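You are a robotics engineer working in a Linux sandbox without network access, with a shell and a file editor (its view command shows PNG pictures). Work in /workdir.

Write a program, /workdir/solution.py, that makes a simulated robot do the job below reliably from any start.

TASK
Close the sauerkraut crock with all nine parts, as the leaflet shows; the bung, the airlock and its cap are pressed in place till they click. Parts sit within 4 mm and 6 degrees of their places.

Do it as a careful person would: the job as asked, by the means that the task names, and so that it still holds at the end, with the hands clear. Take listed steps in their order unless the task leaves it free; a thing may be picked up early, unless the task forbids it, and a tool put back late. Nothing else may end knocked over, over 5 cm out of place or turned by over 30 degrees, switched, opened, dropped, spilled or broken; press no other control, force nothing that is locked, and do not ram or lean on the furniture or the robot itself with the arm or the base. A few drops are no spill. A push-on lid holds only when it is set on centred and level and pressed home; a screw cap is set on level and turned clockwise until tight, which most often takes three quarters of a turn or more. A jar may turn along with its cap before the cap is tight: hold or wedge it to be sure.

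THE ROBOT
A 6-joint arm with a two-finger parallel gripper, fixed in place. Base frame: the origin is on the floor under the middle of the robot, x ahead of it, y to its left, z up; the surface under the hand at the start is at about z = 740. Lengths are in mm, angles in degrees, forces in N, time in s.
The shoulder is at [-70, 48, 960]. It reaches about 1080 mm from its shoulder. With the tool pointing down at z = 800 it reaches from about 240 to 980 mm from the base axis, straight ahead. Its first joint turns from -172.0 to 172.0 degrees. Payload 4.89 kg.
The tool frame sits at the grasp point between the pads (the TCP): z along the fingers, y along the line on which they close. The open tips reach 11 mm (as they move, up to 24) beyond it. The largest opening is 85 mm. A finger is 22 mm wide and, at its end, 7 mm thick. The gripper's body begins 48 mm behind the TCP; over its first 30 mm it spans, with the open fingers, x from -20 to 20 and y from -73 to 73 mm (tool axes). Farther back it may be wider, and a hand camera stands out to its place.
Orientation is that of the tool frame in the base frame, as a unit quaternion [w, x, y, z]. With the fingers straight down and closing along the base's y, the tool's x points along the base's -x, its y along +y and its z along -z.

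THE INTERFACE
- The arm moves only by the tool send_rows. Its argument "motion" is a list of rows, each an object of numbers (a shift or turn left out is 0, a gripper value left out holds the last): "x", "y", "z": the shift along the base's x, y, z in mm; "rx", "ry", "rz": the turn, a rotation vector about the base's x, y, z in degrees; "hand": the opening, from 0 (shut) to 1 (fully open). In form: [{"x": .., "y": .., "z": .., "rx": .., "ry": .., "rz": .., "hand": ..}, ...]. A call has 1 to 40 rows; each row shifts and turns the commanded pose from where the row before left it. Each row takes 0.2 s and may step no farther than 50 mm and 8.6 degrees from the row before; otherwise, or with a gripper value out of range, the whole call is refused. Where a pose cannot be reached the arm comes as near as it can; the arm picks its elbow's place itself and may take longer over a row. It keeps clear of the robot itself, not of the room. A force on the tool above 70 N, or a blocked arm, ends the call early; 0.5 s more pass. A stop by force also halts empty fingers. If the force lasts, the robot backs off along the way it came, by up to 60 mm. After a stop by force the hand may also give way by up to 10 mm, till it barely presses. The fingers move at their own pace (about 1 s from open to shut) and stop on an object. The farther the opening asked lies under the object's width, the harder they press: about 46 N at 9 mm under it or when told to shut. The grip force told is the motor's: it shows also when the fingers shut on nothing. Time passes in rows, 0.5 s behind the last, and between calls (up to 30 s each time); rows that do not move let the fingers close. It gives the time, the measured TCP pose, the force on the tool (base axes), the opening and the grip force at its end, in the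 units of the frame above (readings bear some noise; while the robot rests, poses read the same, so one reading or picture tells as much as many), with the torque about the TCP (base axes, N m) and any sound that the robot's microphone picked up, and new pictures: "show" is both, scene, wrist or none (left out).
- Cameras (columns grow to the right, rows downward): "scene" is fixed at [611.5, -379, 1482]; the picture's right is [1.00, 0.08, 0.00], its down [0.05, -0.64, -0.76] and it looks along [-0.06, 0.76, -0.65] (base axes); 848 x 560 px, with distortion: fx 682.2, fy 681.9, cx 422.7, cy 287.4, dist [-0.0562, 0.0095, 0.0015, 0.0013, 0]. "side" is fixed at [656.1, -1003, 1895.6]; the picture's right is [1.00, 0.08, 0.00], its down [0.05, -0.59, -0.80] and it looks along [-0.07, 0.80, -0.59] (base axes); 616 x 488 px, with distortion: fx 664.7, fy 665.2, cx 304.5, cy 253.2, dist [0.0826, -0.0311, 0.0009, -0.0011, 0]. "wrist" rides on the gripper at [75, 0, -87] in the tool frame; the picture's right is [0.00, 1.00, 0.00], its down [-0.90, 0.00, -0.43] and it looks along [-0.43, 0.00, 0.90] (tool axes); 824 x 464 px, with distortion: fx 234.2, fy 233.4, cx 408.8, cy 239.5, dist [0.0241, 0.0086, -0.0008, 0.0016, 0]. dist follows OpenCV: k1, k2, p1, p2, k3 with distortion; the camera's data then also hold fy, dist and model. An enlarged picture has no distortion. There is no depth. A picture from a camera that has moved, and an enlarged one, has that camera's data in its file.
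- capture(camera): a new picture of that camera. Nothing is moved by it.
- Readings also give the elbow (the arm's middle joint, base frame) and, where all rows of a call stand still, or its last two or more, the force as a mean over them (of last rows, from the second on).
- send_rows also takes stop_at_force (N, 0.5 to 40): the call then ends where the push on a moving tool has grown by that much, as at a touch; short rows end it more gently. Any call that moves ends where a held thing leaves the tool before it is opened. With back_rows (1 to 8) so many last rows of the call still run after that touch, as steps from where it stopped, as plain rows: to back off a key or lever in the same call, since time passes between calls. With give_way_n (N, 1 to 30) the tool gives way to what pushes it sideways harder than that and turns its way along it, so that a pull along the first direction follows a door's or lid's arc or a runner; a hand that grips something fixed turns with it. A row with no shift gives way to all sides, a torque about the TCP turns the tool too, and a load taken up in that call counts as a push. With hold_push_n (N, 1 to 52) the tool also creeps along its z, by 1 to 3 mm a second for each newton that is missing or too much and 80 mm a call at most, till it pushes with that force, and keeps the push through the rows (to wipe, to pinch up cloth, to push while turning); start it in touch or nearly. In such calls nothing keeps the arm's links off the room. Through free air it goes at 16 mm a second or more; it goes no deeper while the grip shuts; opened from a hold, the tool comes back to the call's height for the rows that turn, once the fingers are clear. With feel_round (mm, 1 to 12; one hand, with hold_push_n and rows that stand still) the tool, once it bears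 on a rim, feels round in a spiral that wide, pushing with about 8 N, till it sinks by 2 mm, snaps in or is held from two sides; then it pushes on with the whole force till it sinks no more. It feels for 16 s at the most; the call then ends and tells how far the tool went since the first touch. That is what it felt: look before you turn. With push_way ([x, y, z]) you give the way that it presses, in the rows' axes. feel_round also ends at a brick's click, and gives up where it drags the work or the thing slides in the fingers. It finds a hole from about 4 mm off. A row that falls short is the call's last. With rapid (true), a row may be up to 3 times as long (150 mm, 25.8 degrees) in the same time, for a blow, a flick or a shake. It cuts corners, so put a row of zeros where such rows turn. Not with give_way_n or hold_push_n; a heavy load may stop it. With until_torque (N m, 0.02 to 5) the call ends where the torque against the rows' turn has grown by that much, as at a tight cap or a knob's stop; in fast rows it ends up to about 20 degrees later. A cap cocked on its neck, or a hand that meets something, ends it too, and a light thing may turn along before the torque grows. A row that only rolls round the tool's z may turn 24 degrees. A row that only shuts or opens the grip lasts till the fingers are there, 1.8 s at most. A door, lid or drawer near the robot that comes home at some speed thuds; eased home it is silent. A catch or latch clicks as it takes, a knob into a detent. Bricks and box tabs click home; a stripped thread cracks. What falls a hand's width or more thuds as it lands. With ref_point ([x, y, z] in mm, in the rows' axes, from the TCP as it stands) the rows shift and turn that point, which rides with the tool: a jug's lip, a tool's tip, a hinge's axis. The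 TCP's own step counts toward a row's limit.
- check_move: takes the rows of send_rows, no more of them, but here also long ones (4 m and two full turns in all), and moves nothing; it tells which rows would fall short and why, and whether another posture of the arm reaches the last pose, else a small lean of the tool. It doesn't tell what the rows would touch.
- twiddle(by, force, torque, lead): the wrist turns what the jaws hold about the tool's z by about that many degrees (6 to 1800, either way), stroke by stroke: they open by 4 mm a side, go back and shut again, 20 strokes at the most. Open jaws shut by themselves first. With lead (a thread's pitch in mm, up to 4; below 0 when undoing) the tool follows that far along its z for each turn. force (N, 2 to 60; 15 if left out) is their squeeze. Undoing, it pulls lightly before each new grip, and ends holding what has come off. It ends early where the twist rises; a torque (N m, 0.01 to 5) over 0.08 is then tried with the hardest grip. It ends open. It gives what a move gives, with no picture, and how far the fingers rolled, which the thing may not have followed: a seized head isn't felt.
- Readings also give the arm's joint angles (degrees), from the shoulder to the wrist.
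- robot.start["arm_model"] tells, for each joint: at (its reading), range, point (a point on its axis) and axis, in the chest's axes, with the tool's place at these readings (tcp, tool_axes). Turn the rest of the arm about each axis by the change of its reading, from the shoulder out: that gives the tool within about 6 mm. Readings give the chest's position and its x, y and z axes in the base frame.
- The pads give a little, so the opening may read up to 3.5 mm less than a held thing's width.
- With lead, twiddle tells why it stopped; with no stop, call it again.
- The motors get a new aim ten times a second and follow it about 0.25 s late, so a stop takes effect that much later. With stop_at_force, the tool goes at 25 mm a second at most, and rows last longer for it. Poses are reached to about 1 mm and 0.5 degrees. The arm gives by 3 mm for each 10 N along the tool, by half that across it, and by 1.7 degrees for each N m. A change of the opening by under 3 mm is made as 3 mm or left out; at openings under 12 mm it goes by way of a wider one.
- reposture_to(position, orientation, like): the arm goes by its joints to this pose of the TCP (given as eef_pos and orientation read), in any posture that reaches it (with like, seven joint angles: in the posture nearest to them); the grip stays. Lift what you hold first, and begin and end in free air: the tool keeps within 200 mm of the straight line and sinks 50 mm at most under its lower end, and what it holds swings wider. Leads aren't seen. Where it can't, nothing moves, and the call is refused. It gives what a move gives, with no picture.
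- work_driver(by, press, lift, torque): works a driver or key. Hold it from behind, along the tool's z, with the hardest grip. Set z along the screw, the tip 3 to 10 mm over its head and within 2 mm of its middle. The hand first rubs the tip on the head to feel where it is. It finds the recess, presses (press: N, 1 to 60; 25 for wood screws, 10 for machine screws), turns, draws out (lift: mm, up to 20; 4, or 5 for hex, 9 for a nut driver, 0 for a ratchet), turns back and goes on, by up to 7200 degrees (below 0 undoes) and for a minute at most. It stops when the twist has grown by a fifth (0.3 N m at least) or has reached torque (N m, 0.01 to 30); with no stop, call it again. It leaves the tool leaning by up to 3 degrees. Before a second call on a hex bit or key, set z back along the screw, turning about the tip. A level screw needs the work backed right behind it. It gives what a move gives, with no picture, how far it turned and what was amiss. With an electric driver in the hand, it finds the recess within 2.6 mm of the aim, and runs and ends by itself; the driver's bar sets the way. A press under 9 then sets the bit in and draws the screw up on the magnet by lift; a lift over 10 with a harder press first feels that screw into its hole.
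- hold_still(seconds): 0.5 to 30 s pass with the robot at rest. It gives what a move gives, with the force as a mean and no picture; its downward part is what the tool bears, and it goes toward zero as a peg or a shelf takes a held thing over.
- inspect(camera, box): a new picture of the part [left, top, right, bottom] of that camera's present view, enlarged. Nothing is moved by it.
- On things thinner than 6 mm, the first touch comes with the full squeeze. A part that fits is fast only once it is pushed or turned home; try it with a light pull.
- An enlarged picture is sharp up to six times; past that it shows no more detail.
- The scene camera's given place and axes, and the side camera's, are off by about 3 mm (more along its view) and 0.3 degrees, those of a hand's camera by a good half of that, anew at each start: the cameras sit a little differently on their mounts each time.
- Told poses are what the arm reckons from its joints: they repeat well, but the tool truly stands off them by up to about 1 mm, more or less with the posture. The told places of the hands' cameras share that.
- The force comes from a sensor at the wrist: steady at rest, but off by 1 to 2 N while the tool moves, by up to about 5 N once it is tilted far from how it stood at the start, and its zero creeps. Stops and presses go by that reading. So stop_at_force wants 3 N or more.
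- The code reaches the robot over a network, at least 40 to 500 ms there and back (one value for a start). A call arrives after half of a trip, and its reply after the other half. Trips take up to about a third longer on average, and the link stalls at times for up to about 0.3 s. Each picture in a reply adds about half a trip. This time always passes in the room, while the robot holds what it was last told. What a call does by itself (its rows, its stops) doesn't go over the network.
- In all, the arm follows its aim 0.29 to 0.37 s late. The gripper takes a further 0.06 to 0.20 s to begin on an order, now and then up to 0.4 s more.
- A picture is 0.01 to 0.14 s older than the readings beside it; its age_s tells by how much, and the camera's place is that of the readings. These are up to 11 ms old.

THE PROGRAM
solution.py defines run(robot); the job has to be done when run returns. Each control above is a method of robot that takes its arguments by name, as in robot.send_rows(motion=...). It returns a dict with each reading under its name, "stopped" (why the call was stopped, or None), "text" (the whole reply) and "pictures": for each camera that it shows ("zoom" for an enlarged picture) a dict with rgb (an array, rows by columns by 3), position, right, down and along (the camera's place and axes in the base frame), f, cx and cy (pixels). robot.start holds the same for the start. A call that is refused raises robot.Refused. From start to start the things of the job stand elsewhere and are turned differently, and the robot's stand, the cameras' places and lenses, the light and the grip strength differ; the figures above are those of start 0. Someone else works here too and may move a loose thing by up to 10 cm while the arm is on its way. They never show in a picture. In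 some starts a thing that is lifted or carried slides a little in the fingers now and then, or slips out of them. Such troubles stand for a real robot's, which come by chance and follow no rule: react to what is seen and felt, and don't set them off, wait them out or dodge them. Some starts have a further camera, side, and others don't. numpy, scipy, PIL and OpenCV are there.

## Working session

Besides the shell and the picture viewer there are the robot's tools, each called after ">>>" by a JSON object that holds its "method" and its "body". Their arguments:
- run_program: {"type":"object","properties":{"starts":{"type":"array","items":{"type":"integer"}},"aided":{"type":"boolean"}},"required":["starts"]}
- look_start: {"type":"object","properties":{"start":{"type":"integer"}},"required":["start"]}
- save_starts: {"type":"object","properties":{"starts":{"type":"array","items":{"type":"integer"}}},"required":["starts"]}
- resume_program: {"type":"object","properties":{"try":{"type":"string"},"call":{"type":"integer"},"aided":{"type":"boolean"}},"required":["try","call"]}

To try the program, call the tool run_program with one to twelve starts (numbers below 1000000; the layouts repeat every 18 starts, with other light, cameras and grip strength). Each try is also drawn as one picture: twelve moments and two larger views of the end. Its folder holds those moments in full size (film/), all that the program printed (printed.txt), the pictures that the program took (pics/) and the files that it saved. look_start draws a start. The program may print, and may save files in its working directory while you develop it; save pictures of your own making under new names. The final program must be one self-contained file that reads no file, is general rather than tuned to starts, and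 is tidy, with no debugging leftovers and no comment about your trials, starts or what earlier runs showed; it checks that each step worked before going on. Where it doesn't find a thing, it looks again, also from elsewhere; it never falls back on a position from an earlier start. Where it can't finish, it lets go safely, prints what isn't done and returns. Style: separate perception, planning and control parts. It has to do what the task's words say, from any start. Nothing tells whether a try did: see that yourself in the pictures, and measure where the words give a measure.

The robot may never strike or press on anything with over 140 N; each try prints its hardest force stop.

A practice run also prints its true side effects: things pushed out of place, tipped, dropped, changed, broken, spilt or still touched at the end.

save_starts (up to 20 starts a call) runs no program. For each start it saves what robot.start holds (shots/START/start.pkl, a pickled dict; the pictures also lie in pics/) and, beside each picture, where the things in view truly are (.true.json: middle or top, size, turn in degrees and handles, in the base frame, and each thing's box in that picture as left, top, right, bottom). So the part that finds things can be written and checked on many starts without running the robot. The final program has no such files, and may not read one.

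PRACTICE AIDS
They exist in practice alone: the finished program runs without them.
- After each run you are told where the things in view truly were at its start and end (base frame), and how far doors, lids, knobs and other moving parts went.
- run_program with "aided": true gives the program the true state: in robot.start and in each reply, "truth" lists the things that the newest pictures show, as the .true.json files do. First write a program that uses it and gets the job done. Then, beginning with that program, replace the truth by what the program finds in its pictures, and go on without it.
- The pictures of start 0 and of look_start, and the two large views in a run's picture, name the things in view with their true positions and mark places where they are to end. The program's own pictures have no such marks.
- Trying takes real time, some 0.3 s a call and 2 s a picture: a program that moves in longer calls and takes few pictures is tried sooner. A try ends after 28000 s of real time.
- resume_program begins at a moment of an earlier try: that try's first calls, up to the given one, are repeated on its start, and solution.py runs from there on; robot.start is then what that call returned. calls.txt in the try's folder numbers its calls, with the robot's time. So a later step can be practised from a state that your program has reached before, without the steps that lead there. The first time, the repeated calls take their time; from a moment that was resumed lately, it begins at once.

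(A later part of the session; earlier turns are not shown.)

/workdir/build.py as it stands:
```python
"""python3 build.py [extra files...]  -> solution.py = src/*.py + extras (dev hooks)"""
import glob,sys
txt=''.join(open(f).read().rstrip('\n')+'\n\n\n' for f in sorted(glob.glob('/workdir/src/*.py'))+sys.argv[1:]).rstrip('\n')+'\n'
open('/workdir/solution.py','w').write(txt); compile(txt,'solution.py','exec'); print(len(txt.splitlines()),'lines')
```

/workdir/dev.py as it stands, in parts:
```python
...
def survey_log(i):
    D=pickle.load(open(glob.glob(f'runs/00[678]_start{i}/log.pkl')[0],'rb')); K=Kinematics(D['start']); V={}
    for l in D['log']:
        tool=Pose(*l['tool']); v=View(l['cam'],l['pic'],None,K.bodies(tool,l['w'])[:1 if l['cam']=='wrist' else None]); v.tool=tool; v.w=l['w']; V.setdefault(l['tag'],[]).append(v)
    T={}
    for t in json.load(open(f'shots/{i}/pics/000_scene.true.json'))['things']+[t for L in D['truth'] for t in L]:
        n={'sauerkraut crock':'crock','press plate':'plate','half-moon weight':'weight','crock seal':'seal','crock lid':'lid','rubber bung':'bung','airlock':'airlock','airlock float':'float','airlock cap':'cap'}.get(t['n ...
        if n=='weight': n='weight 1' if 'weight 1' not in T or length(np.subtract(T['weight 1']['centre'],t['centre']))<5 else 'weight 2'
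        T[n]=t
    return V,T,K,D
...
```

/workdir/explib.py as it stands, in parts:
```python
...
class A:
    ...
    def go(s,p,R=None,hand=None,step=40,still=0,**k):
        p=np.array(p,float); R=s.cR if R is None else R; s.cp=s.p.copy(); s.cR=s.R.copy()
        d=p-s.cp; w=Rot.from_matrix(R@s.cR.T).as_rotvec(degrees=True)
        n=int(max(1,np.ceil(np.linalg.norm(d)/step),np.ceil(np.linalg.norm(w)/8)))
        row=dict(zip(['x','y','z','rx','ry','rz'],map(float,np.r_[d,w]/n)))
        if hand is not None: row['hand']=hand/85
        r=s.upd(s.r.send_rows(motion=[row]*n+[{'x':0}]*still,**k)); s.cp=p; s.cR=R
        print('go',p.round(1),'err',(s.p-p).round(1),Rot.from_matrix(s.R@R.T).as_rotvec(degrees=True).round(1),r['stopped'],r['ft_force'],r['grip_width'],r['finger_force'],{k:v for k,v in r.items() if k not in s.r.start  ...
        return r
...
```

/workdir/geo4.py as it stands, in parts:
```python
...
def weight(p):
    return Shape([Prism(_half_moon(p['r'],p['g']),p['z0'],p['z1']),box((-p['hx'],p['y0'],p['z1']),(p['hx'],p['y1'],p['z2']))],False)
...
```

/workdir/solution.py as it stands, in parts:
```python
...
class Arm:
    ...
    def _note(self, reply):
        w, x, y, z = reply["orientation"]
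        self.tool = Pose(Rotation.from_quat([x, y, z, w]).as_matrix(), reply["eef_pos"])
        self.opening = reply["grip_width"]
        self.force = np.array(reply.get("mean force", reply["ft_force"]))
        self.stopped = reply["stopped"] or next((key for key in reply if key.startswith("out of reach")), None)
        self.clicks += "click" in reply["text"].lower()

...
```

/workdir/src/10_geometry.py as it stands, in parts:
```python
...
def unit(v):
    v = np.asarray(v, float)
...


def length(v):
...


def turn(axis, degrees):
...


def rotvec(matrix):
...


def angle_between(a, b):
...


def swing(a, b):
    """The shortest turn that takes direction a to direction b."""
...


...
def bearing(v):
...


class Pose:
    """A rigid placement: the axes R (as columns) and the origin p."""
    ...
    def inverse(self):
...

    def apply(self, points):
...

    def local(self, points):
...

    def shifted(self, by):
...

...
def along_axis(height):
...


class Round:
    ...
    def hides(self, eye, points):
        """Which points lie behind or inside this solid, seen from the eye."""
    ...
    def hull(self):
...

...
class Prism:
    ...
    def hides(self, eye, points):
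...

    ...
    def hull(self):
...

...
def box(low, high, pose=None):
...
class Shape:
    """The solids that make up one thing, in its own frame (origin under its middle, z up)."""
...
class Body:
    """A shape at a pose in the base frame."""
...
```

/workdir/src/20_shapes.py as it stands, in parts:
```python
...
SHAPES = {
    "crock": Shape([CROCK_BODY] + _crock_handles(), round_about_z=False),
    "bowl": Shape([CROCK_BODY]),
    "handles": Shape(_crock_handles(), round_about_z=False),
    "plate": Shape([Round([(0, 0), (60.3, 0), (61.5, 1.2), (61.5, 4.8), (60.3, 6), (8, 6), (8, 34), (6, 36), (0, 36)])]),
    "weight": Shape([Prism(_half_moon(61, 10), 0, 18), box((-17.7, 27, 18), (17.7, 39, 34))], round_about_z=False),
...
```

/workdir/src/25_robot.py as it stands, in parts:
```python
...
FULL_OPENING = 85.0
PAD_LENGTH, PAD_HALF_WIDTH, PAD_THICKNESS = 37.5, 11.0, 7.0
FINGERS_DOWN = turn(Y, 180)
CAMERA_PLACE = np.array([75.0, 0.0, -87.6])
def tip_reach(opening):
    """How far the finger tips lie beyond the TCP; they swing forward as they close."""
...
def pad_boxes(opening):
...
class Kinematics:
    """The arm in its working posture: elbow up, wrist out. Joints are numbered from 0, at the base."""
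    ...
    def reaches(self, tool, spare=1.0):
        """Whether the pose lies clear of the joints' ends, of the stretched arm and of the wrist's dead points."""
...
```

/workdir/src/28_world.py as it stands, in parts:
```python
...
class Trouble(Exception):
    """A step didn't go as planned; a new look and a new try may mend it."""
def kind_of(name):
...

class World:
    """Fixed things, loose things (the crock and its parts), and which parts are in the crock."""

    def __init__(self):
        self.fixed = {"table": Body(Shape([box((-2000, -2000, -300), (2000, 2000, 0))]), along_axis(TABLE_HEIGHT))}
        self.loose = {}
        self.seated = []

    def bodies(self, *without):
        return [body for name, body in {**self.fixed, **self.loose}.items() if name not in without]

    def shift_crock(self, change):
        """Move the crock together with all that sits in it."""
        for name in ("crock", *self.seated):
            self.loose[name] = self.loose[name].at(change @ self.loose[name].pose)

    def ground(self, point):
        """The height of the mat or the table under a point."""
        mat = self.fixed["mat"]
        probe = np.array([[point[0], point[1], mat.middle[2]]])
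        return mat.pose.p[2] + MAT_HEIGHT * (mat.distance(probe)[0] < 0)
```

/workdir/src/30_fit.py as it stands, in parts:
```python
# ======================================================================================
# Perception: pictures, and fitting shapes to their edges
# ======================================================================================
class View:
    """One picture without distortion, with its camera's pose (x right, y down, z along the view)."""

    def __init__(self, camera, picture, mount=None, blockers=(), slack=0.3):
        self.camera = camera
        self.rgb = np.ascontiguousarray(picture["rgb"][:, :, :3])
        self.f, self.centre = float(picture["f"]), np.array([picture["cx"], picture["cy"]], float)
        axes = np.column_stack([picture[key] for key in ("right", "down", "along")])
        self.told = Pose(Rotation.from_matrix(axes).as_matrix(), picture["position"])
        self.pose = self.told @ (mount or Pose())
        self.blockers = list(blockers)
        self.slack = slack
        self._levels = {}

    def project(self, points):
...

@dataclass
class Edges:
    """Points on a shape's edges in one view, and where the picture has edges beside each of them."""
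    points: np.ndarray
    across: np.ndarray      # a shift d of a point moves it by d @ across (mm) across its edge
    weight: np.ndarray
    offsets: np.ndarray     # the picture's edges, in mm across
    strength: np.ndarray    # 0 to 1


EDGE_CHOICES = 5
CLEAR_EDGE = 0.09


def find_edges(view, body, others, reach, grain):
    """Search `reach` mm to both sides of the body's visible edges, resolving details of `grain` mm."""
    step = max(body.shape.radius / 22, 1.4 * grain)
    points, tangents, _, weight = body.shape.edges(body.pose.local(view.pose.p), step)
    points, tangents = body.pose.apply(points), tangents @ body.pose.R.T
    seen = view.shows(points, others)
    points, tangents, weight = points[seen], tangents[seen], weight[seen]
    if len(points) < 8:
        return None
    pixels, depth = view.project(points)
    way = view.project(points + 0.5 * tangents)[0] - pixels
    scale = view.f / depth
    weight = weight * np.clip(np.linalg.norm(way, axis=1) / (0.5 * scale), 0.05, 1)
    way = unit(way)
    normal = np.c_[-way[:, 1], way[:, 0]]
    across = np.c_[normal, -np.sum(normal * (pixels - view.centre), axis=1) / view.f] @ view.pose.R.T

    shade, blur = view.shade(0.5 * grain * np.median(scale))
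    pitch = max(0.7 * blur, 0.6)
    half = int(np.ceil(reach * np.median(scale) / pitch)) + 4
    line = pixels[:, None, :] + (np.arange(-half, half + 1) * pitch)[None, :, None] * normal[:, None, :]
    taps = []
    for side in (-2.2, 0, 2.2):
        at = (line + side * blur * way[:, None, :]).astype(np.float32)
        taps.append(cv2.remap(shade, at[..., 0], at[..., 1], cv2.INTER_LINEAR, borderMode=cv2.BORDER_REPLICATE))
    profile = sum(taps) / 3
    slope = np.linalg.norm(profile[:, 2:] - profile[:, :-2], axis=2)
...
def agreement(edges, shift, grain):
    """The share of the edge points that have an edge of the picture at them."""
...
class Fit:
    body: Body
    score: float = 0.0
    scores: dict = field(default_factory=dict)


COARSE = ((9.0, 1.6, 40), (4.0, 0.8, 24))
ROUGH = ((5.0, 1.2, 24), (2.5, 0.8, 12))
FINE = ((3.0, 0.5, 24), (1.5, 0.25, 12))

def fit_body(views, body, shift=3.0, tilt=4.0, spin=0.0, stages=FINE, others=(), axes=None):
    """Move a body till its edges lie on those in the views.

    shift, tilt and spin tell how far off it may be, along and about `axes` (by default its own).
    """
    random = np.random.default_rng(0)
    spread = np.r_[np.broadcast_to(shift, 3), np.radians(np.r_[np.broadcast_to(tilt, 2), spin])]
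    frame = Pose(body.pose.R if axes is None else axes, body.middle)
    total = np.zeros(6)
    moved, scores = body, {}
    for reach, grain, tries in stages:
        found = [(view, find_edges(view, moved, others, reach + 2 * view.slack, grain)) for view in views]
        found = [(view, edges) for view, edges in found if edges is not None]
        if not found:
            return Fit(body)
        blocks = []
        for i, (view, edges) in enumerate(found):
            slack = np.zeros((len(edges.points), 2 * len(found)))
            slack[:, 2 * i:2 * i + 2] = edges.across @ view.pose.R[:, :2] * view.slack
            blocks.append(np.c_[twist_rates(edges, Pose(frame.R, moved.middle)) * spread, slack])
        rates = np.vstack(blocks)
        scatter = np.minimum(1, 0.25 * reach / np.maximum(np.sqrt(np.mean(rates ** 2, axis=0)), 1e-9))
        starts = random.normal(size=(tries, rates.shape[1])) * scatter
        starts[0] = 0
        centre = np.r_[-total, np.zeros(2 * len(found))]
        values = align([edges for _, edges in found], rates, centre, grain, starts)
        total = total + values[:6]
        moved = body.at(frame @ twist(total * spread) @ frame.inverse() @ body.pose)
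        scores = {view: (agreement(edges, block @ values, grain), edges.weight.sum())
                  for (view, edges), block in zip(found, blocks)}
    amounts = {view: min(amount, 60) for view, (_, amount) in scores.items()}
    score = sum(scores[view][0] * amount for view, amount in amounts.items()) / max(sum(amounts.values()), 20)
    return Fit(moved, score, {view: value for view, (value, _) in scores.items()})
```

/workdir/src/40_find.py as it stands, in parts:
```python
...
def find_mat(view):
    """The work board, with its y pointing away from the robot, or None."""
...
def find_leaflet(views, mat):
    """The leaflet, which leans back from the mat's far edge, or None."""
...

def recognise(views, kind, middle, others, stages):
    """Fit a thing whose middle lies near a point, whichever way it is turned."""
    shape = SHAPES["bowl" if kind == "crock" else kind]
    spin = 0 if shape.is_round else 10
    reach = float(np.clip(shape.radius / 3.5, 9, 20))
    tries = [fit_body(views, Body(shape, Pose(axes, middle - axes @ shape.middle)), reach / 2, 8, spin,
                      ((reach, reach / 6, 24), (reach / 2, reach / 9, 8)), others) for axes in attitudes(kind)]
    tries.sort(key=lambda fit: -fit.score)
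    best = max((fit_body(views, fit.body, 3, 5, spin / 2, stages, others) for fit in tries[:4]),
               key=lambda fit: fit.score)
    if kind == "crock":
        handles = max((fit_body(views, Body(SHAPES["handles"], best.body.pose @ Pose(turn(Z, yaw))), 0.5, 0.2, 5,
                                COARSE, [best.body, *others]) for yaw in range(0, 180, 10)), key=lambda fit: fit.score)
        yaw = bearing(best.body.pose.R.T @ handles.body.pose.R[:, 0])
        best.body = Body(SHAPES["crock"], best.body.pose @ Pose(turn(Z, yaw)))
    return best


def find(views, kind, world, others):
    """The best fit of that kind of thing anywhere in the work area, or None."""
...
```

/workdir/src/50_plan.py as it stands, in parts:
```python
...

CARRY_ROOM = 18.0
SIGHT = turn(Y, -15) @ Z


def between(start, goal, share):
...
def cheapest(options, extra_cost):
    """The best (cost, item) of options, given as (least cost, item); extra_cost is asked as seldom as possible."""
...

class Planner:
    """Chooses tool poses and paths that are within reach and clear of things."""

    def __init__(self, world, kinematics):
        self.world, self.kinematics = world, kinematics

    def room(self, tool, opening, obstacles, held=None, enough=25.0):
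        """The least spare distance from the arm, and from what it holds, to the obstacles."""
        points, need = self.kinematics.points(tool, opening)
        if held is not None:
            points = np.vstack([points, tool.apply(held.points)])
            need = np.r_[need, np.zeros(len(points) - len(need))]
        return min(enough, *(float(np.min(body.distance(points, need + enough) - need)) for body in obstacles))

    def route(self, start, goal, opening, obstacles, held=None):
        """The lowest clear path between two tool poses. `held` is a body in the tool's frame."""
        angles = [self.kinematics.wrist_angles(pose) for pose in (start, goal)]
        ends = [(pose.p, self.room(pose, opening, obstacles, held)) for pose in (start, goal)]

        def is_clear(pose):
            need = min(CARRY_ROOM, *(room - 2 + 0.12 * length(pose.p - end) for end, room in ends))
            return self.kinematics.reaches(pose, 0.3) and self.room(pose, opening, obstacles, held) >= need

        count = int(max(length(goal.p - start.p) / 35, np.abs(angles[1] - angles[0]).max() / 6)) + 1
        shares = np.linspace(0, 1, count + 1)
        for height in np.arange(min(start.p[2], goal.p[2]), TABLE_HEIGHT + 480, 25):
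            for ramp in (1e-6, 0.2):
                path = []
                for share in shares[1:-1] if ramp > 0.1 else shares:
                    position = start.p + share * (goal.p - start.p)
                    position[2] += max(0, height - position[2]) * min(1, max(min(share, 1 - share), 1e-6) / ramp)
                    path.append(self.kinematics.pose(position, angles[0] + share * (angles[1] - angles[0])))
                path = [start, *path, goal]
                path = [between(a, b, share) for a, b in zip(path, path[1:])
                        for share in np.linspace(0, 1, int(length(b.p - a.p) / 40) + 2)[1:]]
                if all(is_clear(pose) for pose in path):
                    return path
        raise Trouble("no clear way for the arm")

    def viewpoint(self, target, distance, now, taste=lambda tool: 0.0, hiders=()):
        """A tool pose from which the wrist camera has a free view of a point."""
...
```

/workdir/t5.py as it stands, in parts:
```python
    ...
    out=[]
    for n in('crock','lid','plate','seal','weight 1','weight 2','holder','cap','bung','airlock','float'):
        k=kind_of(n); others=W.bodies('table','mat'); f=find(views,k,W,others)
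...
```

View /workdir/v/a.png

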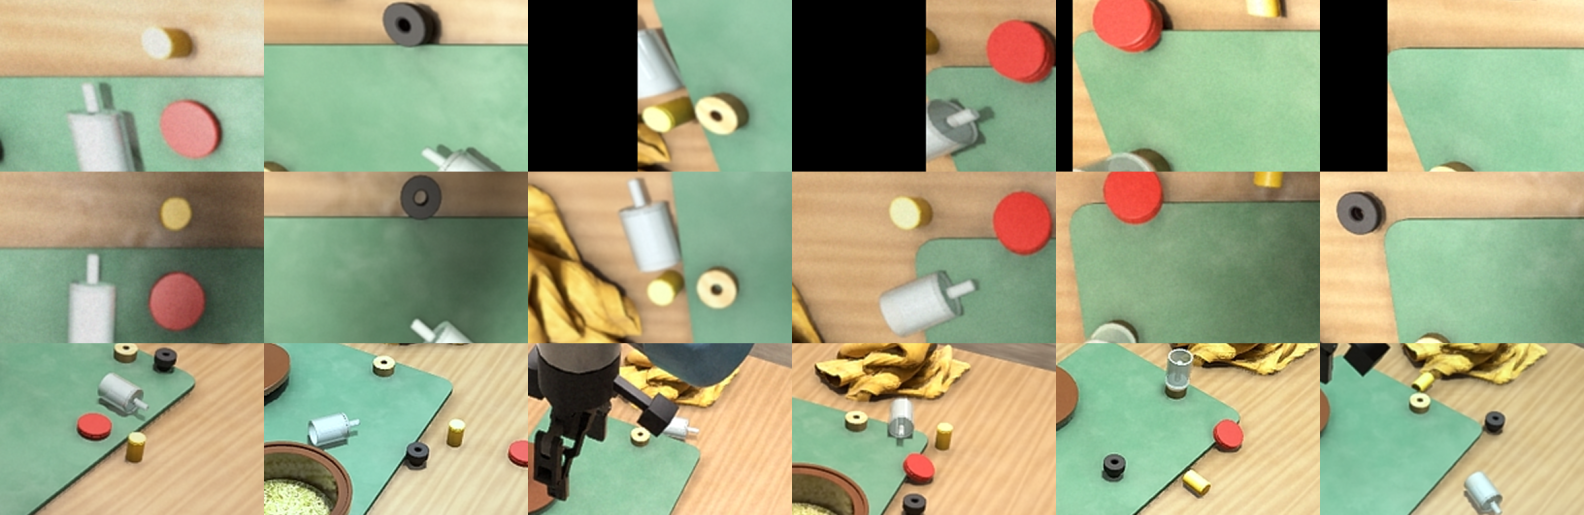

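```bash
cd /workdir && python3 - <<'E'
s=open('src/30_fit.py').read()
s=s.replace('''    score: float = 0.0
    scores: dict = field(default_factory=dict)
''','''    score: float = 0.0
    scores: dict = field(default_factory=dict)     # by view
    shifts: dict = field(default_factory=dict)     # by view: how far off the body appears in it
''')
s=s.replace("    moved, scores = body, {}\n","    moved = body\n")
a=s.index("        scores = {view: (agreement")
s=s[:a]+'''    fit = Fit(moved)
    amounts = [min(edges.weight.sum(), 60) for _, edges in found]
    for i, ((view, edges), block) in enumerate(zip(found, blocks)):
        fit.scores[view] = agreement(edges, block @ values, grain)
        fit.shifts[view] = view.pose.R[:, :2] @ values[6 + 2 * i:8 + 2 * i] * view.slack
        fit.score += fit.scores[view] * amounts[i] / max(sum(amounts), 20)
    return fit


'''
open('src/30_fit.py','w').write(s)

s=open('src/28_world.py').read()
s=s.replace('''class World:''','''@dataclass
class Seat:
    """Where a part goes: on the axis of its support, so high over the support's origin."""
    support: str
    height: float
    entry: float            # how far it goes down from where it first may touch
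    clicks: bool = False


SEATS = {
    "plate": Seat("crock", 52, 52),
    "weight": Seat("crock", 58, 46),
    "seal": Seat("crock", 100, 4),
    "lid": Seat("crock", 104, 7),
    "bung": Seat("lid", 25, 12, clicks=True),
    "airlock": Seat("bung", 4, 20, clicks=True),
    "float": Seat("airlock", 27, 41),
    "cap": Seat("airlock", 60.5, 7.5, clicks=True),
}
ORDER = ("plate", "weight 1", "weight 2", "seal", "lid", "bung", "airlock", "float", "cap")


class World:''')
s=s.rstrip('\n')+'''

    def seats(self, name):
        """The poses in which a part is home, leaving aside the free spin of a round one."""
        seat = SEATS[kind_of(name)]
        home = self.loose[seat.support].pose @ along_axis(seat.height)
        if kind_of(name) != "weight":
            return [home]
        taken = [self.loose[other].middle for other in self.seated if kind_of(other) == "weight" and other != name]
        return [pose for pose in (home, home @ Pose(turn(Z, 180))) if all(pose.local(point)[1] < 0 for point in taken)]

    def misplacement(self, name):
        """How far a part is from home: sideways, upward, and in degrees."""
        body = self.loose[name]
        errors = []
        for seat in self.seats(name):
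            offset = seat.local(body.middle) - body.shape.middle
            angle = angle_between(seat.axis, body.pose.axis) if body.shape.is_round else length(
                rotvec(seat.R.T @ body.pose.R))
            errors.append((length(offset[:2]), offset[2], angle))
        return min(errors)


'''
open('src/28_world.py','w').write(s)

s=open('src/50_plan.py').read()
s=s.replace('''class Planner:''','''@dataclass
class Handle:
    """A place to take a part by, in the part's frame; the fingers close along y, turned by `spin` about z."""
    width: float
    floors: tuple           # heights that the finger tips may reach down to, the best first
    top: float
    centre: tuple = (0, 0)
    spins: tuple = (0,)
    cost: float = 0.0


HANDLES = {
    "crock": [Handle(17, (87,), 104, (0, 72), (0, 180))],
    "plate": [Handle(16, (12, 17), 34)],
    "weight": [Handle(12, (20, 23), 34, (0, 33), (0, 180)), Handle(35, (20, 23), 34, (0, 33), (90, 270), 0.6)],
    "seal": [Handle(8.5, (5.2,), 11, (0, 69.4), (0, 180))],
    "lid": [Handle(44, (19.5,), 37)],
    "bung": [Handle(30, (14, 13, 9, 5), 24)],
    "airlock": [Handle(36, (32, 40, 24), 68)],
    "float": [Handle(21, (22, 18, 14, 11), 34)],
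    "cap": [Handle(43, (2.5, 4.5, 1.5), 12)],
}


@dataclass
class Grip:
    pose: Pose              # of the tool, in the part's frame
    width: float
    cost: float


@functools.lru_cache(maxsize=None)
def grips(kind):
    """All ways to hold that kind of part, with the fingers pitched about the line on which they close."""
    found = []
    for handle in HANDLES[kind]:
        for spin, (rank, floor), pitch, sink in itertools.product(
                handle.spins, enumerate(handle.floors), (0, 12, -12, 24, -24, 35, -35, 45, -45, 55, -55, -70, -85),
                (5, 1)):
            sine, cosine = abs(math.sin(math.radians(pitch))), math.cos(math.radians(pitch))
            height = floor + sink * cosine + PAD_HALF_WIDTH * sine
            edge = (PAD_HALF_WIDTH - 1) / max(sine, 0.3)
            contact = min(handle.top - height, edge) + min(sink / cosine, edge)
            if contact < 4.5 or (sink < 5 and abs(pitch) < 30):
                continue
            axes = turn(Z, spin) @ turn(Y, pitch) @ FINGERS_DOWN
            pose = Pose(axes, np.r_[handle.centre, height] - (tip_reach(handle.width) - sink) * axes[:, 2])
            found.append(Grip(pose, handle.width, handle.cost + 0.3 * rank + 12 / contact + abs(pitch) / 60))
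    return found


@dataclass
class Station:
    """A tool pose at which a part is taken or let go, how the hand gets there, and how wide it is open."""
    tool: Pose
    way: np.ndarray         # from the station back to free air
    opening: float

    def above(self, distance):
        return self.tool.shifted(self.way * distance)


def spun(pose, shape):
    """The poses that look the same as this one; the first has its y level."""
    if not shape.is_round:
        return [pose]
    side = unit(np.cross(Z, pose.axis) + 1e-3 * Y)
    axes = np.column_stack([np.cross(side, pose.axis), side, pose.axis])
    axes = Rotation.from_matrix(axes).as_matrix()
    return [Pose(axes @ turn(Z, spin), pose.p) for spin in range(0, 360, 15)]


class Planner:''')
s=s.replace('''    def __init__(self, world, kinematics):
        self.world, self.kinematics = world, kinematics
''','''    def __init__(self, world, kinematics, scene_eye):
        self.world, self.kinematics, self.scene_eye = world, kinematics, scene_eye
''')
s=s.replace('''        return min(enough, *(float(np.min(body.distance(points, need + enough) - need)) for body in obstacles))''',
'''        return min([enough] + [float(np.min(body.distance(points, need + enough) - need)) for body in obstacles])''')
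s=s.replace('''                    position[2] += max(0, height - position[2]) * min(1, max(min(share, 1 - share), 1e-6) / ramp)
''','''                    wanted = max(height, goal.p[2] - max(0, length((goal.p - position)[:2]) - LEVEL_APPROACH))
                    position[2] += max(0, wanted - position[2]) * min(1, max(min(share, 1 - share), 1e-6) / ramp)
''')
s=s.replace("CARRY_ROOM = 18.0\n","CARRY_ROOM = 18.0\nLEVEL_APPROACH = 190.0      # the last stretch of a path is never lower than its goal\nPICK_HOVER, PLACE_HOVER = 60.0, 26.0\n")
s=s.rstrip('\n')+'''

    def _options(self, tools, ways, hover, near, most_lean):
        """The stations within reach, each with what its lean and the turn of the wrist cost."""
        roll = self.kinematics.joints(near)[5]
        options = []
        for tool, way in zip(tools, ways):
            lean = angle_between(tool.axis, -Z)
            if lean < most_lean and all(self.kinematics.reaches(tool.shifted(way * up)) for up in (0, hover)):
                joints = self.kinematics.joints(tool)
                cost = (lean / 40) ** 2 + abs(joints[5] - roll) / 500 + (abs(joints[4] - 90) / 70) ** 2
                options.append((cost, Station(tool, way, 0.0)))
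        return options

    def _crowding(self, station, width, gaps, hover, close, others):
        """Give a station the widest gap for its fingers that there is room for, and tell what is left to fear.

        The hand may come right up to the `close` bodies, and should stay well off the others.
        """
        if self.room(station.tool, width, close[1:], enough=1) < -0.3:
            return math.inf
        best = math.inf
        for rank, gap in enumerate(gaps):
            opening = min(width + gap, FULL_OPENING)
            if best > 0.6 * rank and self.room(station.tool, opening, close, enough=1) >= -0.3:
                room = min(self.room(station.above(up), opening, others, enough=9) for up in (0, 20, hover))
                cost = 0.6 * rank + 2.5 * (1 - room / 9) ** 2 if room > 0 else math.inf
                if cost < best:
                    best, station.opening = cost, opening
        return best

    def pick(self, name, grip, near, body=None):
        """The best station for taking a part with a grip, as (cost, station)."""
        body = body or self.world.loose[name]
        tools = [pose @ grip.pose for pose in spun(body.pose, body.shape)]
        ways = [body.pose.axis if body.tilt < 40 else unit(Z - tool.R[2, 1] * tool.R[:, 1]) for tool in tools]
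        under = ["table", "mat"] + (["crock", *self.world.seated] if self.world.is_on_crock(name) else [])
        close = [body] + [{**self.world.fixed, **self.world.loose}[other] for other in under if other != name]
        others = self.world.bodies(name, *under)
        return cheapest(self._options(tools, ways, PICK_HOVER, near, 62),
                        lambda station: self._crowding(station, grip.width, (18, 9), PICK_HOVER, close, others))

    def place(self, name, grip, near):
        """The best station for putting a part home that is held with a grip, as (cost, station)."""
        shape = SHAPES[kind_of(name)]
        seats = [pose for seat in self.world.seats(name) for pose in spun(seat, shape)]
        hover = SEATS[kind_of(name)].entry + PLACE_HOVER
        raised = self.world.release_height(name, grip)
        options = self._options([seat @ along_axis(raised) @ grip.pose for seat in seats],
                                [seat.axis for seat in seats], hover + 45, near, 92)
        assembly = [self.world.loose[other] for other in ("crock", *self.world.seated)]
        others = self.world.bodies(name, "crock", *self.world.seated)

        def extra_cost(station):
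            part = Body(shape, station.tool @ grip.pose.inverse())
            cost = self._crowding(station, grip.width, (9,), hover, [part] + assembly, others)
            if cost < math.inf:
                tool = station.above(hover - raised)
                marks = np.vstack([part.points[::7] + station.way * (hover - raised), part.points[::7]])
                hidden = [body.hides(self.scene_eye, marks) for body in self.kinematics.bodies(tool, grip.width)]
                cost += 2.0 * np.any(hidden, axis=0).mean()
            return cost

        return cheapest(options, extra_cost)

    def transfer(self, name, near):
        """The grip and the station for taking a part, such that it can also be put home."""
        stations = {}

        def extra_cost(grip):
            cost, stations[id(grip)] = self.pick(name, grip, near)
            return cost + self.place(name, grip, stations[id(grip)].tool)[0] if cost < math.inf else cost

        grip = cheapest([(grip.cost, grip) for grip in grips(kind_of(name))], extra_cost)[1]
        if grip is None:
            raise Trouble("no grip suits both its place and its seat")
        return grip, stations[id(grip)]


'''
open('src/50_plan.py','w').write(s)

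s=open('src/28_world.py').read()
s=s.replace('''    def seats(self, name):''','''    def is_on_crock(self, name):
        return length(self.loose["crock"].pose.local(self.loose[name].middle)[:2]) < 75

    def seats(self, name):''')
open('src/28_world.py','w').write(s)
s=open('src/50_plan.py').read()
s=s.replace("raised = self.world.release_height(name, grip)","raised = release_height(name, grip)")
s=s.replace('''@dataclass
class Station:''','''def release_height(name, grip):
    """How high over its seat a part is let go: the float goes deeper into the airlock than the fingers can follow."""
    if name != "float":
        return 0.0
    lowest = min(grip.pose.apply(pad.hull())[:, 2].min() for pad in pad_boxes(grip.width))
    return SEATS["float"].entry - lowest + 2.0


@dataclass
class Station:''')
open('src/50_plan.py','w').write(s)
E
cat > src/45_eyes.py <<'E'
# ======================================================================================
# Perception: taking pictures
# ======================================================================================

class Eyes:
    """Takes enlarged pictures, and knows how the cameras sit on their mounts."""

    def __init__(self, robot, arm, kinematics):
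        self.robot, self.arm, self.kinematics = robot, arm, kinematics
        self.whole = {camera: View(camera, robot.start["pictures"][camera]) for camera in ("scene", "wrist")}
        self.wrist_in_tool = arm.tool.inverse() @ self.whole["wrist"].told
        self.mounts = {"scene": Pose(), "wrist": Pose()}

    def picture(self, camera, points=None, slack=0.3):
        """A picture that is just wide enough to show the points, or all that the camera sees."""
        whole = self.whole[camera]
        size = np.array(whole.rgb.shape[1::-1])
        low, high = np.zeros(2), size
        if points is not None:
            if camera == "wrist":
                whole.pose = self.arm.tool @ self.wrist_in_tool
            pixels = whole.project(points)[0]
            low, high = np.clip(pixels.min(axis=0) - 3, 0, size - 24), np.clip(pixels.max(axis=0) + 3, 24, size)
            spare = np.maximum(size / 7 - (high - low), 0) / 2
            low, high = np.maximum(low - spare, 0), np.minimum(high + spare, size)
        reply = self.robot.inspect(camera=camera, box=[int(round(value)) for value in (*low, *high)])
        blockers = self.kinematics.bodies(self.arm.tool, self.arm.opening)[:1 if camera == "wrist" else None]
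        return View(camera, reply["pictures"]["zoom"], self.mounts[camera], blockers, slack)

    def close_up(self, camera, bodies, margin, slack=0.3):
        points = np.vstack([body.points[::3] for body in bodies])
        return self.picture(camera, np.vstack([points + margin * way for way in (X, -X, Y, -Y)]), slack)

    def correct(self, camera, change, views):
        """Move a camera by a change given in the base frame, for the views (of one place) and all later ones."""
        self.mounts[camera] = views[0].told.inverse() @ change @ views[0].pose
        for view in views:
            view.pose = view.told @ self.mounts[camera]

    def calibrate_wrist(self):
        """Find how the wrist camera sits on the hand, from where it sees the open fingers."""
        pads = Body(Shape(pad_boxes(self.arm.opening), round_about_z=False), self.arm.tool)
        view = self.close_up("wrist", [pads], 4, slack=0.01)
        view.blockers = []
        fit = fit_body([view], pads, 2.0, 0, 0, ((5, 0.6, 40), (1.5, 0.25, 12)))
        if fit.score > 0.3:
            self.correct("wrist", pads.pose @ fit.body.pose.inverse(), [view])
        return fit.score > 0.3


E
cat > src/60_control.py <<'E'
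# ======================================================================================
# Control
# ======================================================================================

class Arm:
    """Sends moves to the robot and keeps its latest readings."""

    def __init__(self, robot):
        self.robot = robot
        self.clicks = 0
        self._note(robot.start)

    def _note(self, reply):
        w, x, y, z = reply["orientation"]
        self.tool = Pose(Rotation.from_quat([x, y, z, w]).as_matrix(), reply["eef_pos"])
        self.opening = reply["grip_width"]
        self.force = np.array(reply.get("mean force", reply["ft_force"]))
        self.stopped = reply["stopped"] or next((key for key in reply if key.startswith("out of reach")), None)
        self.clicks += "click" in reply["text"].lower()

    def _send(self, rows, **options):
        for first in range(0, len(rows), 40):
            self._note(self.robot.send_rows(motion=rows[first:first + 40], **options))
            if self.stopped:
                return False
        return True

    def _rows(self, poses, pace):
        rows, last = [], self.tool
        for pose in poses:
            shift, spin = pose.p - last.p, rotvec(pose.R @ last.R.T)
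            count = math.ceil(max(length(shift) / pace, length(spin) / min(8.0, pace / 3), 1e-6))
            rows += [dict(zip(("x", "y", "z", "rx", "ry", "rz"), (np.r_[shift, spin] / count).tolist()))] * count
            last = pose
        return rows

    def move(self, poses, pace=45.0, rest=3):
        """Move through free air, by `pace` mm a row at most."""
        if not self._send(self._rows(poses, pace) + [{"x": 0}] * rest):
            raise Trouble(self.stopped)

    def settle_at(self, pose, tolerance=0.3):
        """Make small moves till the joints' friction no longer keeps the tool off a pose."""
        for _ in range(4):
            if length(pose.p - self.tool.p) > tolerance:
                self.move([pose], 5, rest=2)

    def feel(self, pose, force, pace):
        """Move toward a pose, but stop at a touch; tell whether the way was free."""
        if self._send(self._rows([pose], pace), stop_at_force=force):
            return True
        if "as much as was asked" not in self.stopped:
            raise Trouble(self.stopped)
        return False

    def push(self, way, force, seconds, **options):
        """Press along a direction with a steady force."""
        self._send([{"x": 0}] * round(5 * seconds), hold_push_n=force, push_way=unit(way).tolist(), **options)

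    def set_opening(self, opening, rest=1):
        self._send([{"hand": float(np.clip(opening / FULL_OPENING, 0, 1))}] + [{"x": 0}] * rest)


E
cat > src/70_job.py <<'E'
# ======================================================================================
# The job
# ======================================================================================

SURE = 0.33                 # the least score of a fit that is believed
SQUEEZE = {"crock": 10, "plate": 10, "weight": 10, "seal": 6, "lid": 10, "bung": 8, "airlock": 6, "float": 5, "cap": 5}


class Job:
    def __init__(self, robot):
        self.world = World()
        self.arm = Arm(robot)
        self.kinematics = Kinematics(robot.start)
        self.eyes = Eyes(robot, self.arm, self.kinematics)
        self.planner = Planner(self.world, self.kinematics, self.eyes.whole["scene"].pose.p)
        self.held = None    # the name of the part in the hand
        self.grip = None

    def go(self, tool):
        carried = self.held and Body(SHAPES[kind_of(self.held)], self.grip.pose.inverse())
        obstacles = self.world.bodies(self.held)
        self.arm.move(self.planner.route(self.arm.tool, tool, self.arm.opening, obstacles, carried))

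    def hiders(self, *without):
        return self.world.bodies("table", "mat", *without)

    # ---- looking ----

    def overviews(self):
        """Pictures of the whole work area, from four places over the mat."""
        mat, views = self.world.fixed["mat"].pose, []
        unknown = Body(Shape([box((-750, -450, 0), (750, 400, 290))]), mat)
        stops = sorted((-330, -110, 110, 330), reverse=bool(mat.local(self.arm.tool.p)[0] > 0))
        for i, along in enumerate(stops):
            tool = self.planner.viewpoint(mat.apply((along, -55, 0)), 480, self.arm.tool,
                                          lambda tool: 9 * (1 - abs(tool.R[:, 1] @ mat.R[:, 0])))
            self.arm.move(self.planner.route(self.arm.tool, tool, self.arm.opening, [unknown]))
            if i == 1:
                self.eyes.calibrate_wrist()
            for near, far in ((-310, -60), (-60, 200)):
                views.append(self.eyes.picture("wrist", mat.apply([(along, near, 0), (along, far, 0)]), 0.8))
            along = stops[i - 2] * 1.15
            views.append(self.eyes.picture("scene", mat.apply(
                [(along + a, b, 0) for a in (-140, 140) for b in (-300, 190)]), 1.5))
        return views

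    def survey(self):
        world = self.world
        whole = self.eyes.picture("scene")
        world.fixed["mat"] = find_mat(whole)
        views = self.overviews()
        wrist = [view for view in views if view.camera == "wrist"]
        scene = [view for view in views if view.camera == "scene"]
        for view in wrist:
            view.pose = view.told @ self.eyes.mounts["wrist"]
        stages = ((14, 3, 30), (5, 1.2, 12), (2, 0.7, 1))
        mat = world.fixed["mat"] = fit_body(wrist, world.fixed["mat"], (6, 6, 0), 0, 1, stages).body
        seen = fit_body(scene, mat, (6, 6, 2), 0.2, 0.3, stages).body
        self.eyes.correct("scene", mat.pose @ seen.pose.inverse(), scene)
        world.fixed["leaflet"] = find_leaflet(views, mat)
        self.identify(views)

    def identify(self, views):
        for name in ("crock", "lid", "plate", "seal", "weight 1", "weight 2", "holder", "cap", "bung", "airlock",
                     "float"):
            fit = find(views, kind_of(name), self.world, self.hiders())
            if fit is not None:
                self.world.loose[name] = fit.body

    def study(self, name):
        """Take a close look at a loose thing, and give the views that show it."""
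        body = self.world.loose[name]
        distance = max(200, 2.6 * body.shape.radius)

        def taste(tool):
            sight = tool.R @ SIGHT
            return 12 * abs(abs(sight @ body.pose.axis) - 0.65) if body.tilt > 50 else 0.0

        self.go(self.planner.viewpoint(body.middle, distance, self.arm.tool, taste, self.hiders(name)))
        views = [self.eyes.close_up("wrist", [body], 16), self.eyes.close_up("scene", [body], 16, 1.2)]
        fit = recognise(views, kind_of(name), body.middle, self.hiders(name), COARSE[1:] + FINE)
        if fit.score < SURE:
            raise Trouble("it isn't where it was")
        self.world.loose[name] = fit.body
        return views

    def study_crock(self):
        views = self.study("crock")
        crock, first = self.world.loose["crock"], views[0].pose.p
        self.go(self.planner.viewpoint(crock.middle + 30 * Z, 260, self.arm.tool,
                                       lambda tool: -length(tool.apply(CAMERA_PLACE) - first) / 60))
        views.append(self.eyes.close_up("wrist", [crock], 8))
        fit = fit_body(views, crock, 2, 2, 2, FINE, self.hiders("crock"))
        self.world.loose["crock"] = fit.body
        self.eyes.correct("scene", Pose(p=-fit.shifts[views[1]]), views[1:2])

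    def see_assembly(self, name, part):
        """Pictures of a part over or in its seat; the crock's place is brought up to date from them."""
        support = SEATS[kind_of(name)].support
        base = self.world.loose[support]
        top = Body(SHAPES["cap"], base.pose @ along_axis(base.shape.height - 16))
        shown = [part, top if support in ("lid", "bung") else base]
        views = [self.eyes.close_up("wrist", shown, 7, 0.05), self.eyes.close_up("scene", shown, 9, 0.6)]
        hiders = self.hiders(name, support) + [part]
        fit = fit_body(views, base, (2, 2, 0.8), 0.7, 0 if base.shape.is_round else 0.5, COARSE[1:] + FINE, hiders)
        if fit.score < SURE:
            raise Trouble("the crock isn't where it was")
        self.world.shift_crock(Pose(p=fit.body.middle - base.middle))
        self.world.loose[support] = fit.body
        if views[1] in fit.shifts:
            self.eyes.correct("scene", Pose(p=-fit.shifts[views[1]]), views[1:])
        views[1].slack = 0.25
        return views

    # ---- handling ----

    def take(self, name):
        views = self.study(name)
        grip, station = self.planner.transfer(name, self.arm.tool)
        self.go(station.above(PICK_HOVER))
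        body = self.world.loose[name]
        views.append(self.eyes.close_up("wrist", [body], 8, 0.1))
        fit = fit_body(views, body, 2, 3, 0 if body.shape.is_round else 2, FINE, self.hiders(name))
        if fit.scores.get(views[-1], 0) < SURE:
            raise Trouble("it has moved")
        self.world.loose[name] = fit.body
        station.tool = fit.body.pose @ body.pose.inverse() @ station.tool
        self.arm.set_opening(station.opening)
        self.arm.move([station.above(PICK_HOVER - 10), station.above(40)], 15, rest=1)
        self.arm.feel(station.tool, 6, 4)
        if length(self.arm.tool.p - station.tool.p) > 3:
            raise Trouble("the fingers met something")
        self.arm.settle_at(station.tool, 0.6)
        self.arm.set_opening(grip.width - SQUEEZE[kind_of(name)], rest=2)
        pose = fit.body.pose.inverse() @ self.arm.tool
        self.held, self.grip = name, Grip(pose.shifted(pose.R[:, 1] * ((station.tool.p - self.arm.tool.p) @ self.arm.tool.R[:, 1])), grip.width, 0)
        self.arm.move([station.above(10)], 5, rest=0)
        self.arm.move([station.above(45)], 15, rest=0)

    def line_up(self, name):
        """Bring the held part over its seat, and give the station that puts it home."""
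        seat = SEATS[kind_of(name)]
        hover = seat.entry + PLACE_HOVER - release_height(name, self.grip)
        station = self.planner.place(name, self.grip, self.arm.tool)[1]
        if station is None:
            raise Trouble("it can't be put home as it is held")
        self.go(station.above(hover))
        for _ in range(3):
            part = Body(SHAPES[kind_of(name)], self.arm.tool @ self.grip.pose.inverse())
            views = self.see_assembly(name, part)
            fit = fit_body(views, part, (3, 1, 3), (2.5, 6), 0 if part.shape.is_round else 2,
                           COARSE[1:] + FINE, self.hiders(name), self.arm.tool.R) if False else fit_body(
                views, part, 2.5, 4, 0 if part.shape.is_round else 2, COARSE[1:] + FINE, self.hiders(name))
            if fit.score < SURE:
                raise Trouble("it isn't in the fingers as it was taken")
            self.grip.pose = fit.body.pose.inverse() @ self.arm.tool
            home = min(self.world.seats(name), key=lambda pose: length(rotvec(pose.R @ fit.body.pose.R.T)))
            if part.shape.is_round:
                home = Pose(swing(fit.body.pose.axis, home.axis) @ fit.body.pose.R, home.p)
            station.tool, station.way = home @ along_axis(release_height(name, self.grip)) @ self.grip.pose, home.axis
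            goal = station.above(hover)
            if length(goal.p - self.arm.tool.p) < 3 and length(rotvec(goal.R @ self.arm.tool.R.T)) < 2.5:
                break
            self.arm.move([goal], 10)
        return station

    def put(self, name):
        arm, seat = self.arm, SEATS[kind_of(name)]
        station = self.line_up(name)
        raised = release_height(name, self.grip)
        start = station.above(seat.entry - raised + 3)
        arm.move([start], 8, rest=2)
        arm.settle_at(start)
        if seat.entry - raised > 25:
            arm.feel(station.above(8), 4, 2.5)
        arm.feel(station.above(0 if raised else -6), 4, 1)
        if seat.clicks:
            arm.push(-station.way, 30, 3)
        arm.set_opening(station.opening)
        self.world.loose[name] = Body(SHAPES[kind_of(name)], station.above(-raised) @ self.grip.pose.inverse())
        self.held = None
        arm.move([station.above(20)], 6, rest=0)
        arm.move([station.above(seat.entry - raised + PLACE_HOVER + 35)], 20, rest=0)
        arm.set_opening(FULL_OPENING)

    def check(self, name):
        part = self.world.loose[name]
        views = self.see_assembly(name, part)
        fit = fit_body(views, part, 2.5, 3, 0 if part.shape.is_round else 2, COARSE[1:] + FINE, self.hiders(name))
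        self.world.loose[name] = fit.body
        return self.world.misplacement(name), fit.score

    def run(self):
        self.survey()
        self.study_crock()
        for name in ORDER:
            self.take(name)
            self.put(name)
            self.check(name)
            self.world.seated.append(name)


def run(robot):
    Job(robot).run()
E
cat > x_log.py <<'E'
# ---- development hooks ----
import pickle, time, traceback
LOG=dict(views=[],fits=[],events=[],snaps=[]); _T0=time.process_time(); _ROBOT=None; _CALL=[0]; _DEPTH=[0]; _TRUTH={}
_TXT=open('log.txt','w')
NAMES={'sauerkraut crock':'crock','press plate':'plate','half-moon weight':'weight','crock seal':'seal','crock lid':'lid','rubber bung':'bung','airlock':'airlock','airlock float':'float','airlock cap':'cap'}
np.set_printoptions(precision=1,suppress=True,linewidth=200)
def say(*a):
    _TXT.write(' '.join(f'{x:.2f}' if isinstance(x,(float,np.floating)) else str(x) for x in a)+'\n'); _TXT.flush()
def _pp(p): return (p.R,p.p)
def _db(b):
    for k,s in SHAPES.items():
        if s is b.shape: return (k,_pp(b.pose))
    return ([('R',s.outline,_pp(s.pose)) if isinstance(s,Round) else ('P',s.outline,s.bottom,s.top,_pp(s.pose)) for s in b.shape.solids],_pp(b.pose))
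def _kind(b): d=_db(b)[0]; return d if isinstance(d,str) else 'other'
class _Spy:
    def __init__(s,r): s.r=r; s.start=r.start; s.Refused=r.Refused
    def __getattr__(s,n):
        def f(**k):
            r=getattr(s.r,n)(**k); _CALL[0]+=1
            if r.get('truth'): _TRUTH['last']=r['truth']
            if n=='send_rows':
                m=k['motion']; tot=np.array([sum(x.get(c,0) for x in m) for c in 'xyz']); o={a:(np.round(b,2) if a=='push_way' else b) for a,b in k.items() if a!='motion'}
                extra={a:b for a,b in r.items() if a not in s.start and a not in('mean force','mean torque','truth')}
                say(f'   #{_CALL[0]} t{r["time"]} rows',len(m),tot,'hand %.1f'%(m[0]['hand']*85) if 'hand' in m[0] else '',o or '','->',np.array(r['eef_pos']),'F',np.array(r.get('mean force',r['ft_force'])),'w',r['grip_width'],r['finger_force'],r['stopped'] or '',extra or '')
            return r
        return f
_picture=Eyes.picture
def _pic(self,camera,points=None,slack=0.3):
    v=_picture(self,camera,points,slack); v.id=len(LOG['views']); T=v.told
    LOG['views'].append(dict(cam=camera,call=_CALL[0],tool=_pp(self.arm.tool),w=self.arm.opening,pose=_pp(v.pose),slack=slack,jpg=cv2.imencode('.jpg',v.rgb,[1,97,cv2.IMWRITE_JPEG_SAMPLING_FACTOR,cv2.IMWRITE_JPEG_SAMPLING_FACTOR_444])[1],truth=_TRUTH.pop('last',None),pic=dict(f=v.f,cx=v.centre[0],cy=v.centre[1],position=T.p,right=T.R[:,0],down=T.R[:,1],along=T.R[:,2])))
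    return v
Eyes.picture=_pic
def _wrapfit(fn,name):
    def g(views,*a,**k):
        vs=[(v.id,_pp(v.pose),v.slack) for v in views]
        _DEPTH[0]+=1
        try: f=fn(views,*a,**k)
        finally: _DEPTH[0]-=1
        if _DEPTH[0]==0 and f is not None:
            def enc(x): return ('B',_db(x)) if isinstance(x,Body) else ('L',[_db(y) for y in x]) if isinstance(x,list) and x and isinstance(x[0],Body) else ('W',None) if isinstance(x,World) else ('V',x)
            LOG['fits'].append(dict(fn=name,views=vs,args=[enc(x) for x in a],kw={q:enc(x) for q,x in k.items()},out=_db(f.body),score=f.score))
            d=''
            if isinstance(a[0],Body): d=f'moved {f.body.middle-a[0].middle} {length(rotvec(f.body.pose.R@a[0].pose.R.T)):.1f}deg'
            say(f'  fit{len(LOG["fits"])-1}',name,_kind(f.body),'v',[v[0] for v in vs] if len(vs)<6 else len(vs),f.score,[round(s,2) for s in f.scores.values()][:5],'mid',f.body.middle,'tilt %.1f yaw %.1f'%(f.body.tilt,bearing(f.body.pose.R[:,0])),d)
        return f
    return g
fit_body=_wrapfit(fit_body,'fit_body'); recognise=_wrapfit(recognise,'recognise'); find=_wrapfit(find,'find')
def _trace(cls,n):
    fn=getattr(cls,n)
    def g(self,*a,**k):
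        say(f'{n}',*[x for x in a if isinstance(x,str)],f'[call {_CALL[0]}, cpu {time.process_time()-_T0:.0f}]')
        if cls is Job: LOG['snaps'].append(dict(fn=n,args=[x for x in a if isinstance(x,str)],call=_CALL[0],tool=_pp(self.arm.tool),fixed={q:_db(b) for q,b in self.world.fixed.items() if b},loose={q:_db(b) for q,b in self.world.loose.items()},seated=list(self.world.seated),mounts={q:_pp(m) for q,m in self.eyes.mounts.items()},held=self.held,grip=self.grip and (_pp(self.grip.pose),self.grip.width)))
        try: r=fn(self,*a,**k)
        except Trouble as e: say('TROUBLE in',n,e); raise
        if n=='transfer': g_,s=r; say('   grip pitch %.0f'%angle_between(g_.pose.axis,-Z),'w',g_.width,'p',g_.pose.p,'lean %.0f'%angle_between(s.tool.axis,-Z),'open',s.opening)
        elif n in('check','is_home'): say('   =>',r,np.array(self.world.misplacement(a[0])) if a[0] in self.world.loose else '')
        return r
    setattr(cls,n,g)
for _n,_f in list(vars(Job).items()):
    if callable(_f) and _n not in('__init__','go','hiders','run','see_assembly') and not _n.startswith('_'): _trace(Job,_n)
_trace(Planner,'transfer')
def run(robot):
    LOG['start']={k:v for k,v in robot.start.items() if k!='pictures'}
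    try: Job(_Spy(robot)).run()
    except Exception as e: say(traceback.format_exc()); print('EXC',repr(e))
    finally: say('end cpu',time.process_time()-_T0); pickle.dump(LOG,open('log.pkl','wb'))
E
cat > x_truth.py <<'E'
def _identify(self,views):
    T={}
    for t in self.arm.robot.start['truth']+[t for v in LOG['views'] for t in (v['truth'] or [])]:
        n=NAMES.get(t['name'])
        if n=='weight': n='weight 1' if 'weight 1' not in T or length(np.subtract(T['weight 1']['centre'],t['centre']))<5 else 'weight 2'
        if n: T[n]=t
    for n,t in T.items():
        self.world.loose[n]=recognise(views,kind_of(n),np.array(t['centre']),self.hiders(),ROUGH).body
    self.world.fixed['holder']=Body(SHAPES['holder'],self.world.fixed['mat'].pose@Pose(p=(391,-34,12)))
Job.identify=_identify
E
python3 build.py x_log.py x_truth.py
```

```text
1609 lines
```

>>> {"method": "run_program", "body": {"starts": [13], "aided": true}}

```text
start 13: the program ran to its end; ended at 133 s after 84 calls; force stops 0; side effects: none; picture: runs/009_start13/film.png
truly, at the start (base frame, mm): sauerkraut crock middle [523.0, 453.0, 804.0], turned -45.0 degrees; press plate middle [444.0, 628.0, 770.0], turned -45.0 degrees; half-moon weight middle [439.0, 271.0, 757.0], turned 23.0 degrees; half-moon weight middle [366.0, 755.0, 769.0], turned -45.0 degrees; crock seal middle [272.0, 640.0, 757.0], turned -45.0 degrees; crock lid middle [826.0, 367.0, 768.0], turned 81.0 degrees; airlock float middle [680.0, 204.0, 769.0], turned 131.0 degrees; rubber bung middle [763.0, 76.0, 764.0], turned -137.0 degrees; airlock middle [647.0, 65.0, 758.0], turned 107.0 degrees; airlock cap middle [573.0, 196.0, 756.0], turned 101.0 degrees
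truly, at the end (base frame, mm): sauerkraut crock middle [523.0, 453.0, 804.0], turned -45.0 degrees; press plate middle [523.0, 453.0, 825.0], turned -95.0 degrees; half-moon weight middle [500.0, 426.0, 830.0], turned 137.0 degrees; half-moon weight middle [417.0, 701.0, 769.0], turned -45.0 degrees; crock seal middle [272.0, 640.0, 757.0], turned -45.0 degrees; crock lid middle [826.0, 367.0, 768.0], turned 81.0 degrees; airlock float middle [680.0, 204.0, 769.0], turned 131.0 degrees; rubber bung middle [763.0, 76.0, 764.0], turned -137.0 degrees; airlock middle [647.0, 65.0, 758.0], turned 107.0 degrees; airlock cap middle [573.0, 196.0, 756.0], turned 101.0 degrees; crock leaflet middle [580.0, 735.0, 873.0], turned -45.0 degrees; checked towel middle [144.0, 810.0, 764.0], its own corners [[11.0, 798.0, 745.0], [122.0, 796.0, 741.0], [222.0, 899.0, 741.0], [245.0, 757.0, 742.0]], 16% lying open; green work board middle [544.0, 431.0, 754.0], turned -45.0 degrees
EXC Trouble('it has moved')
```

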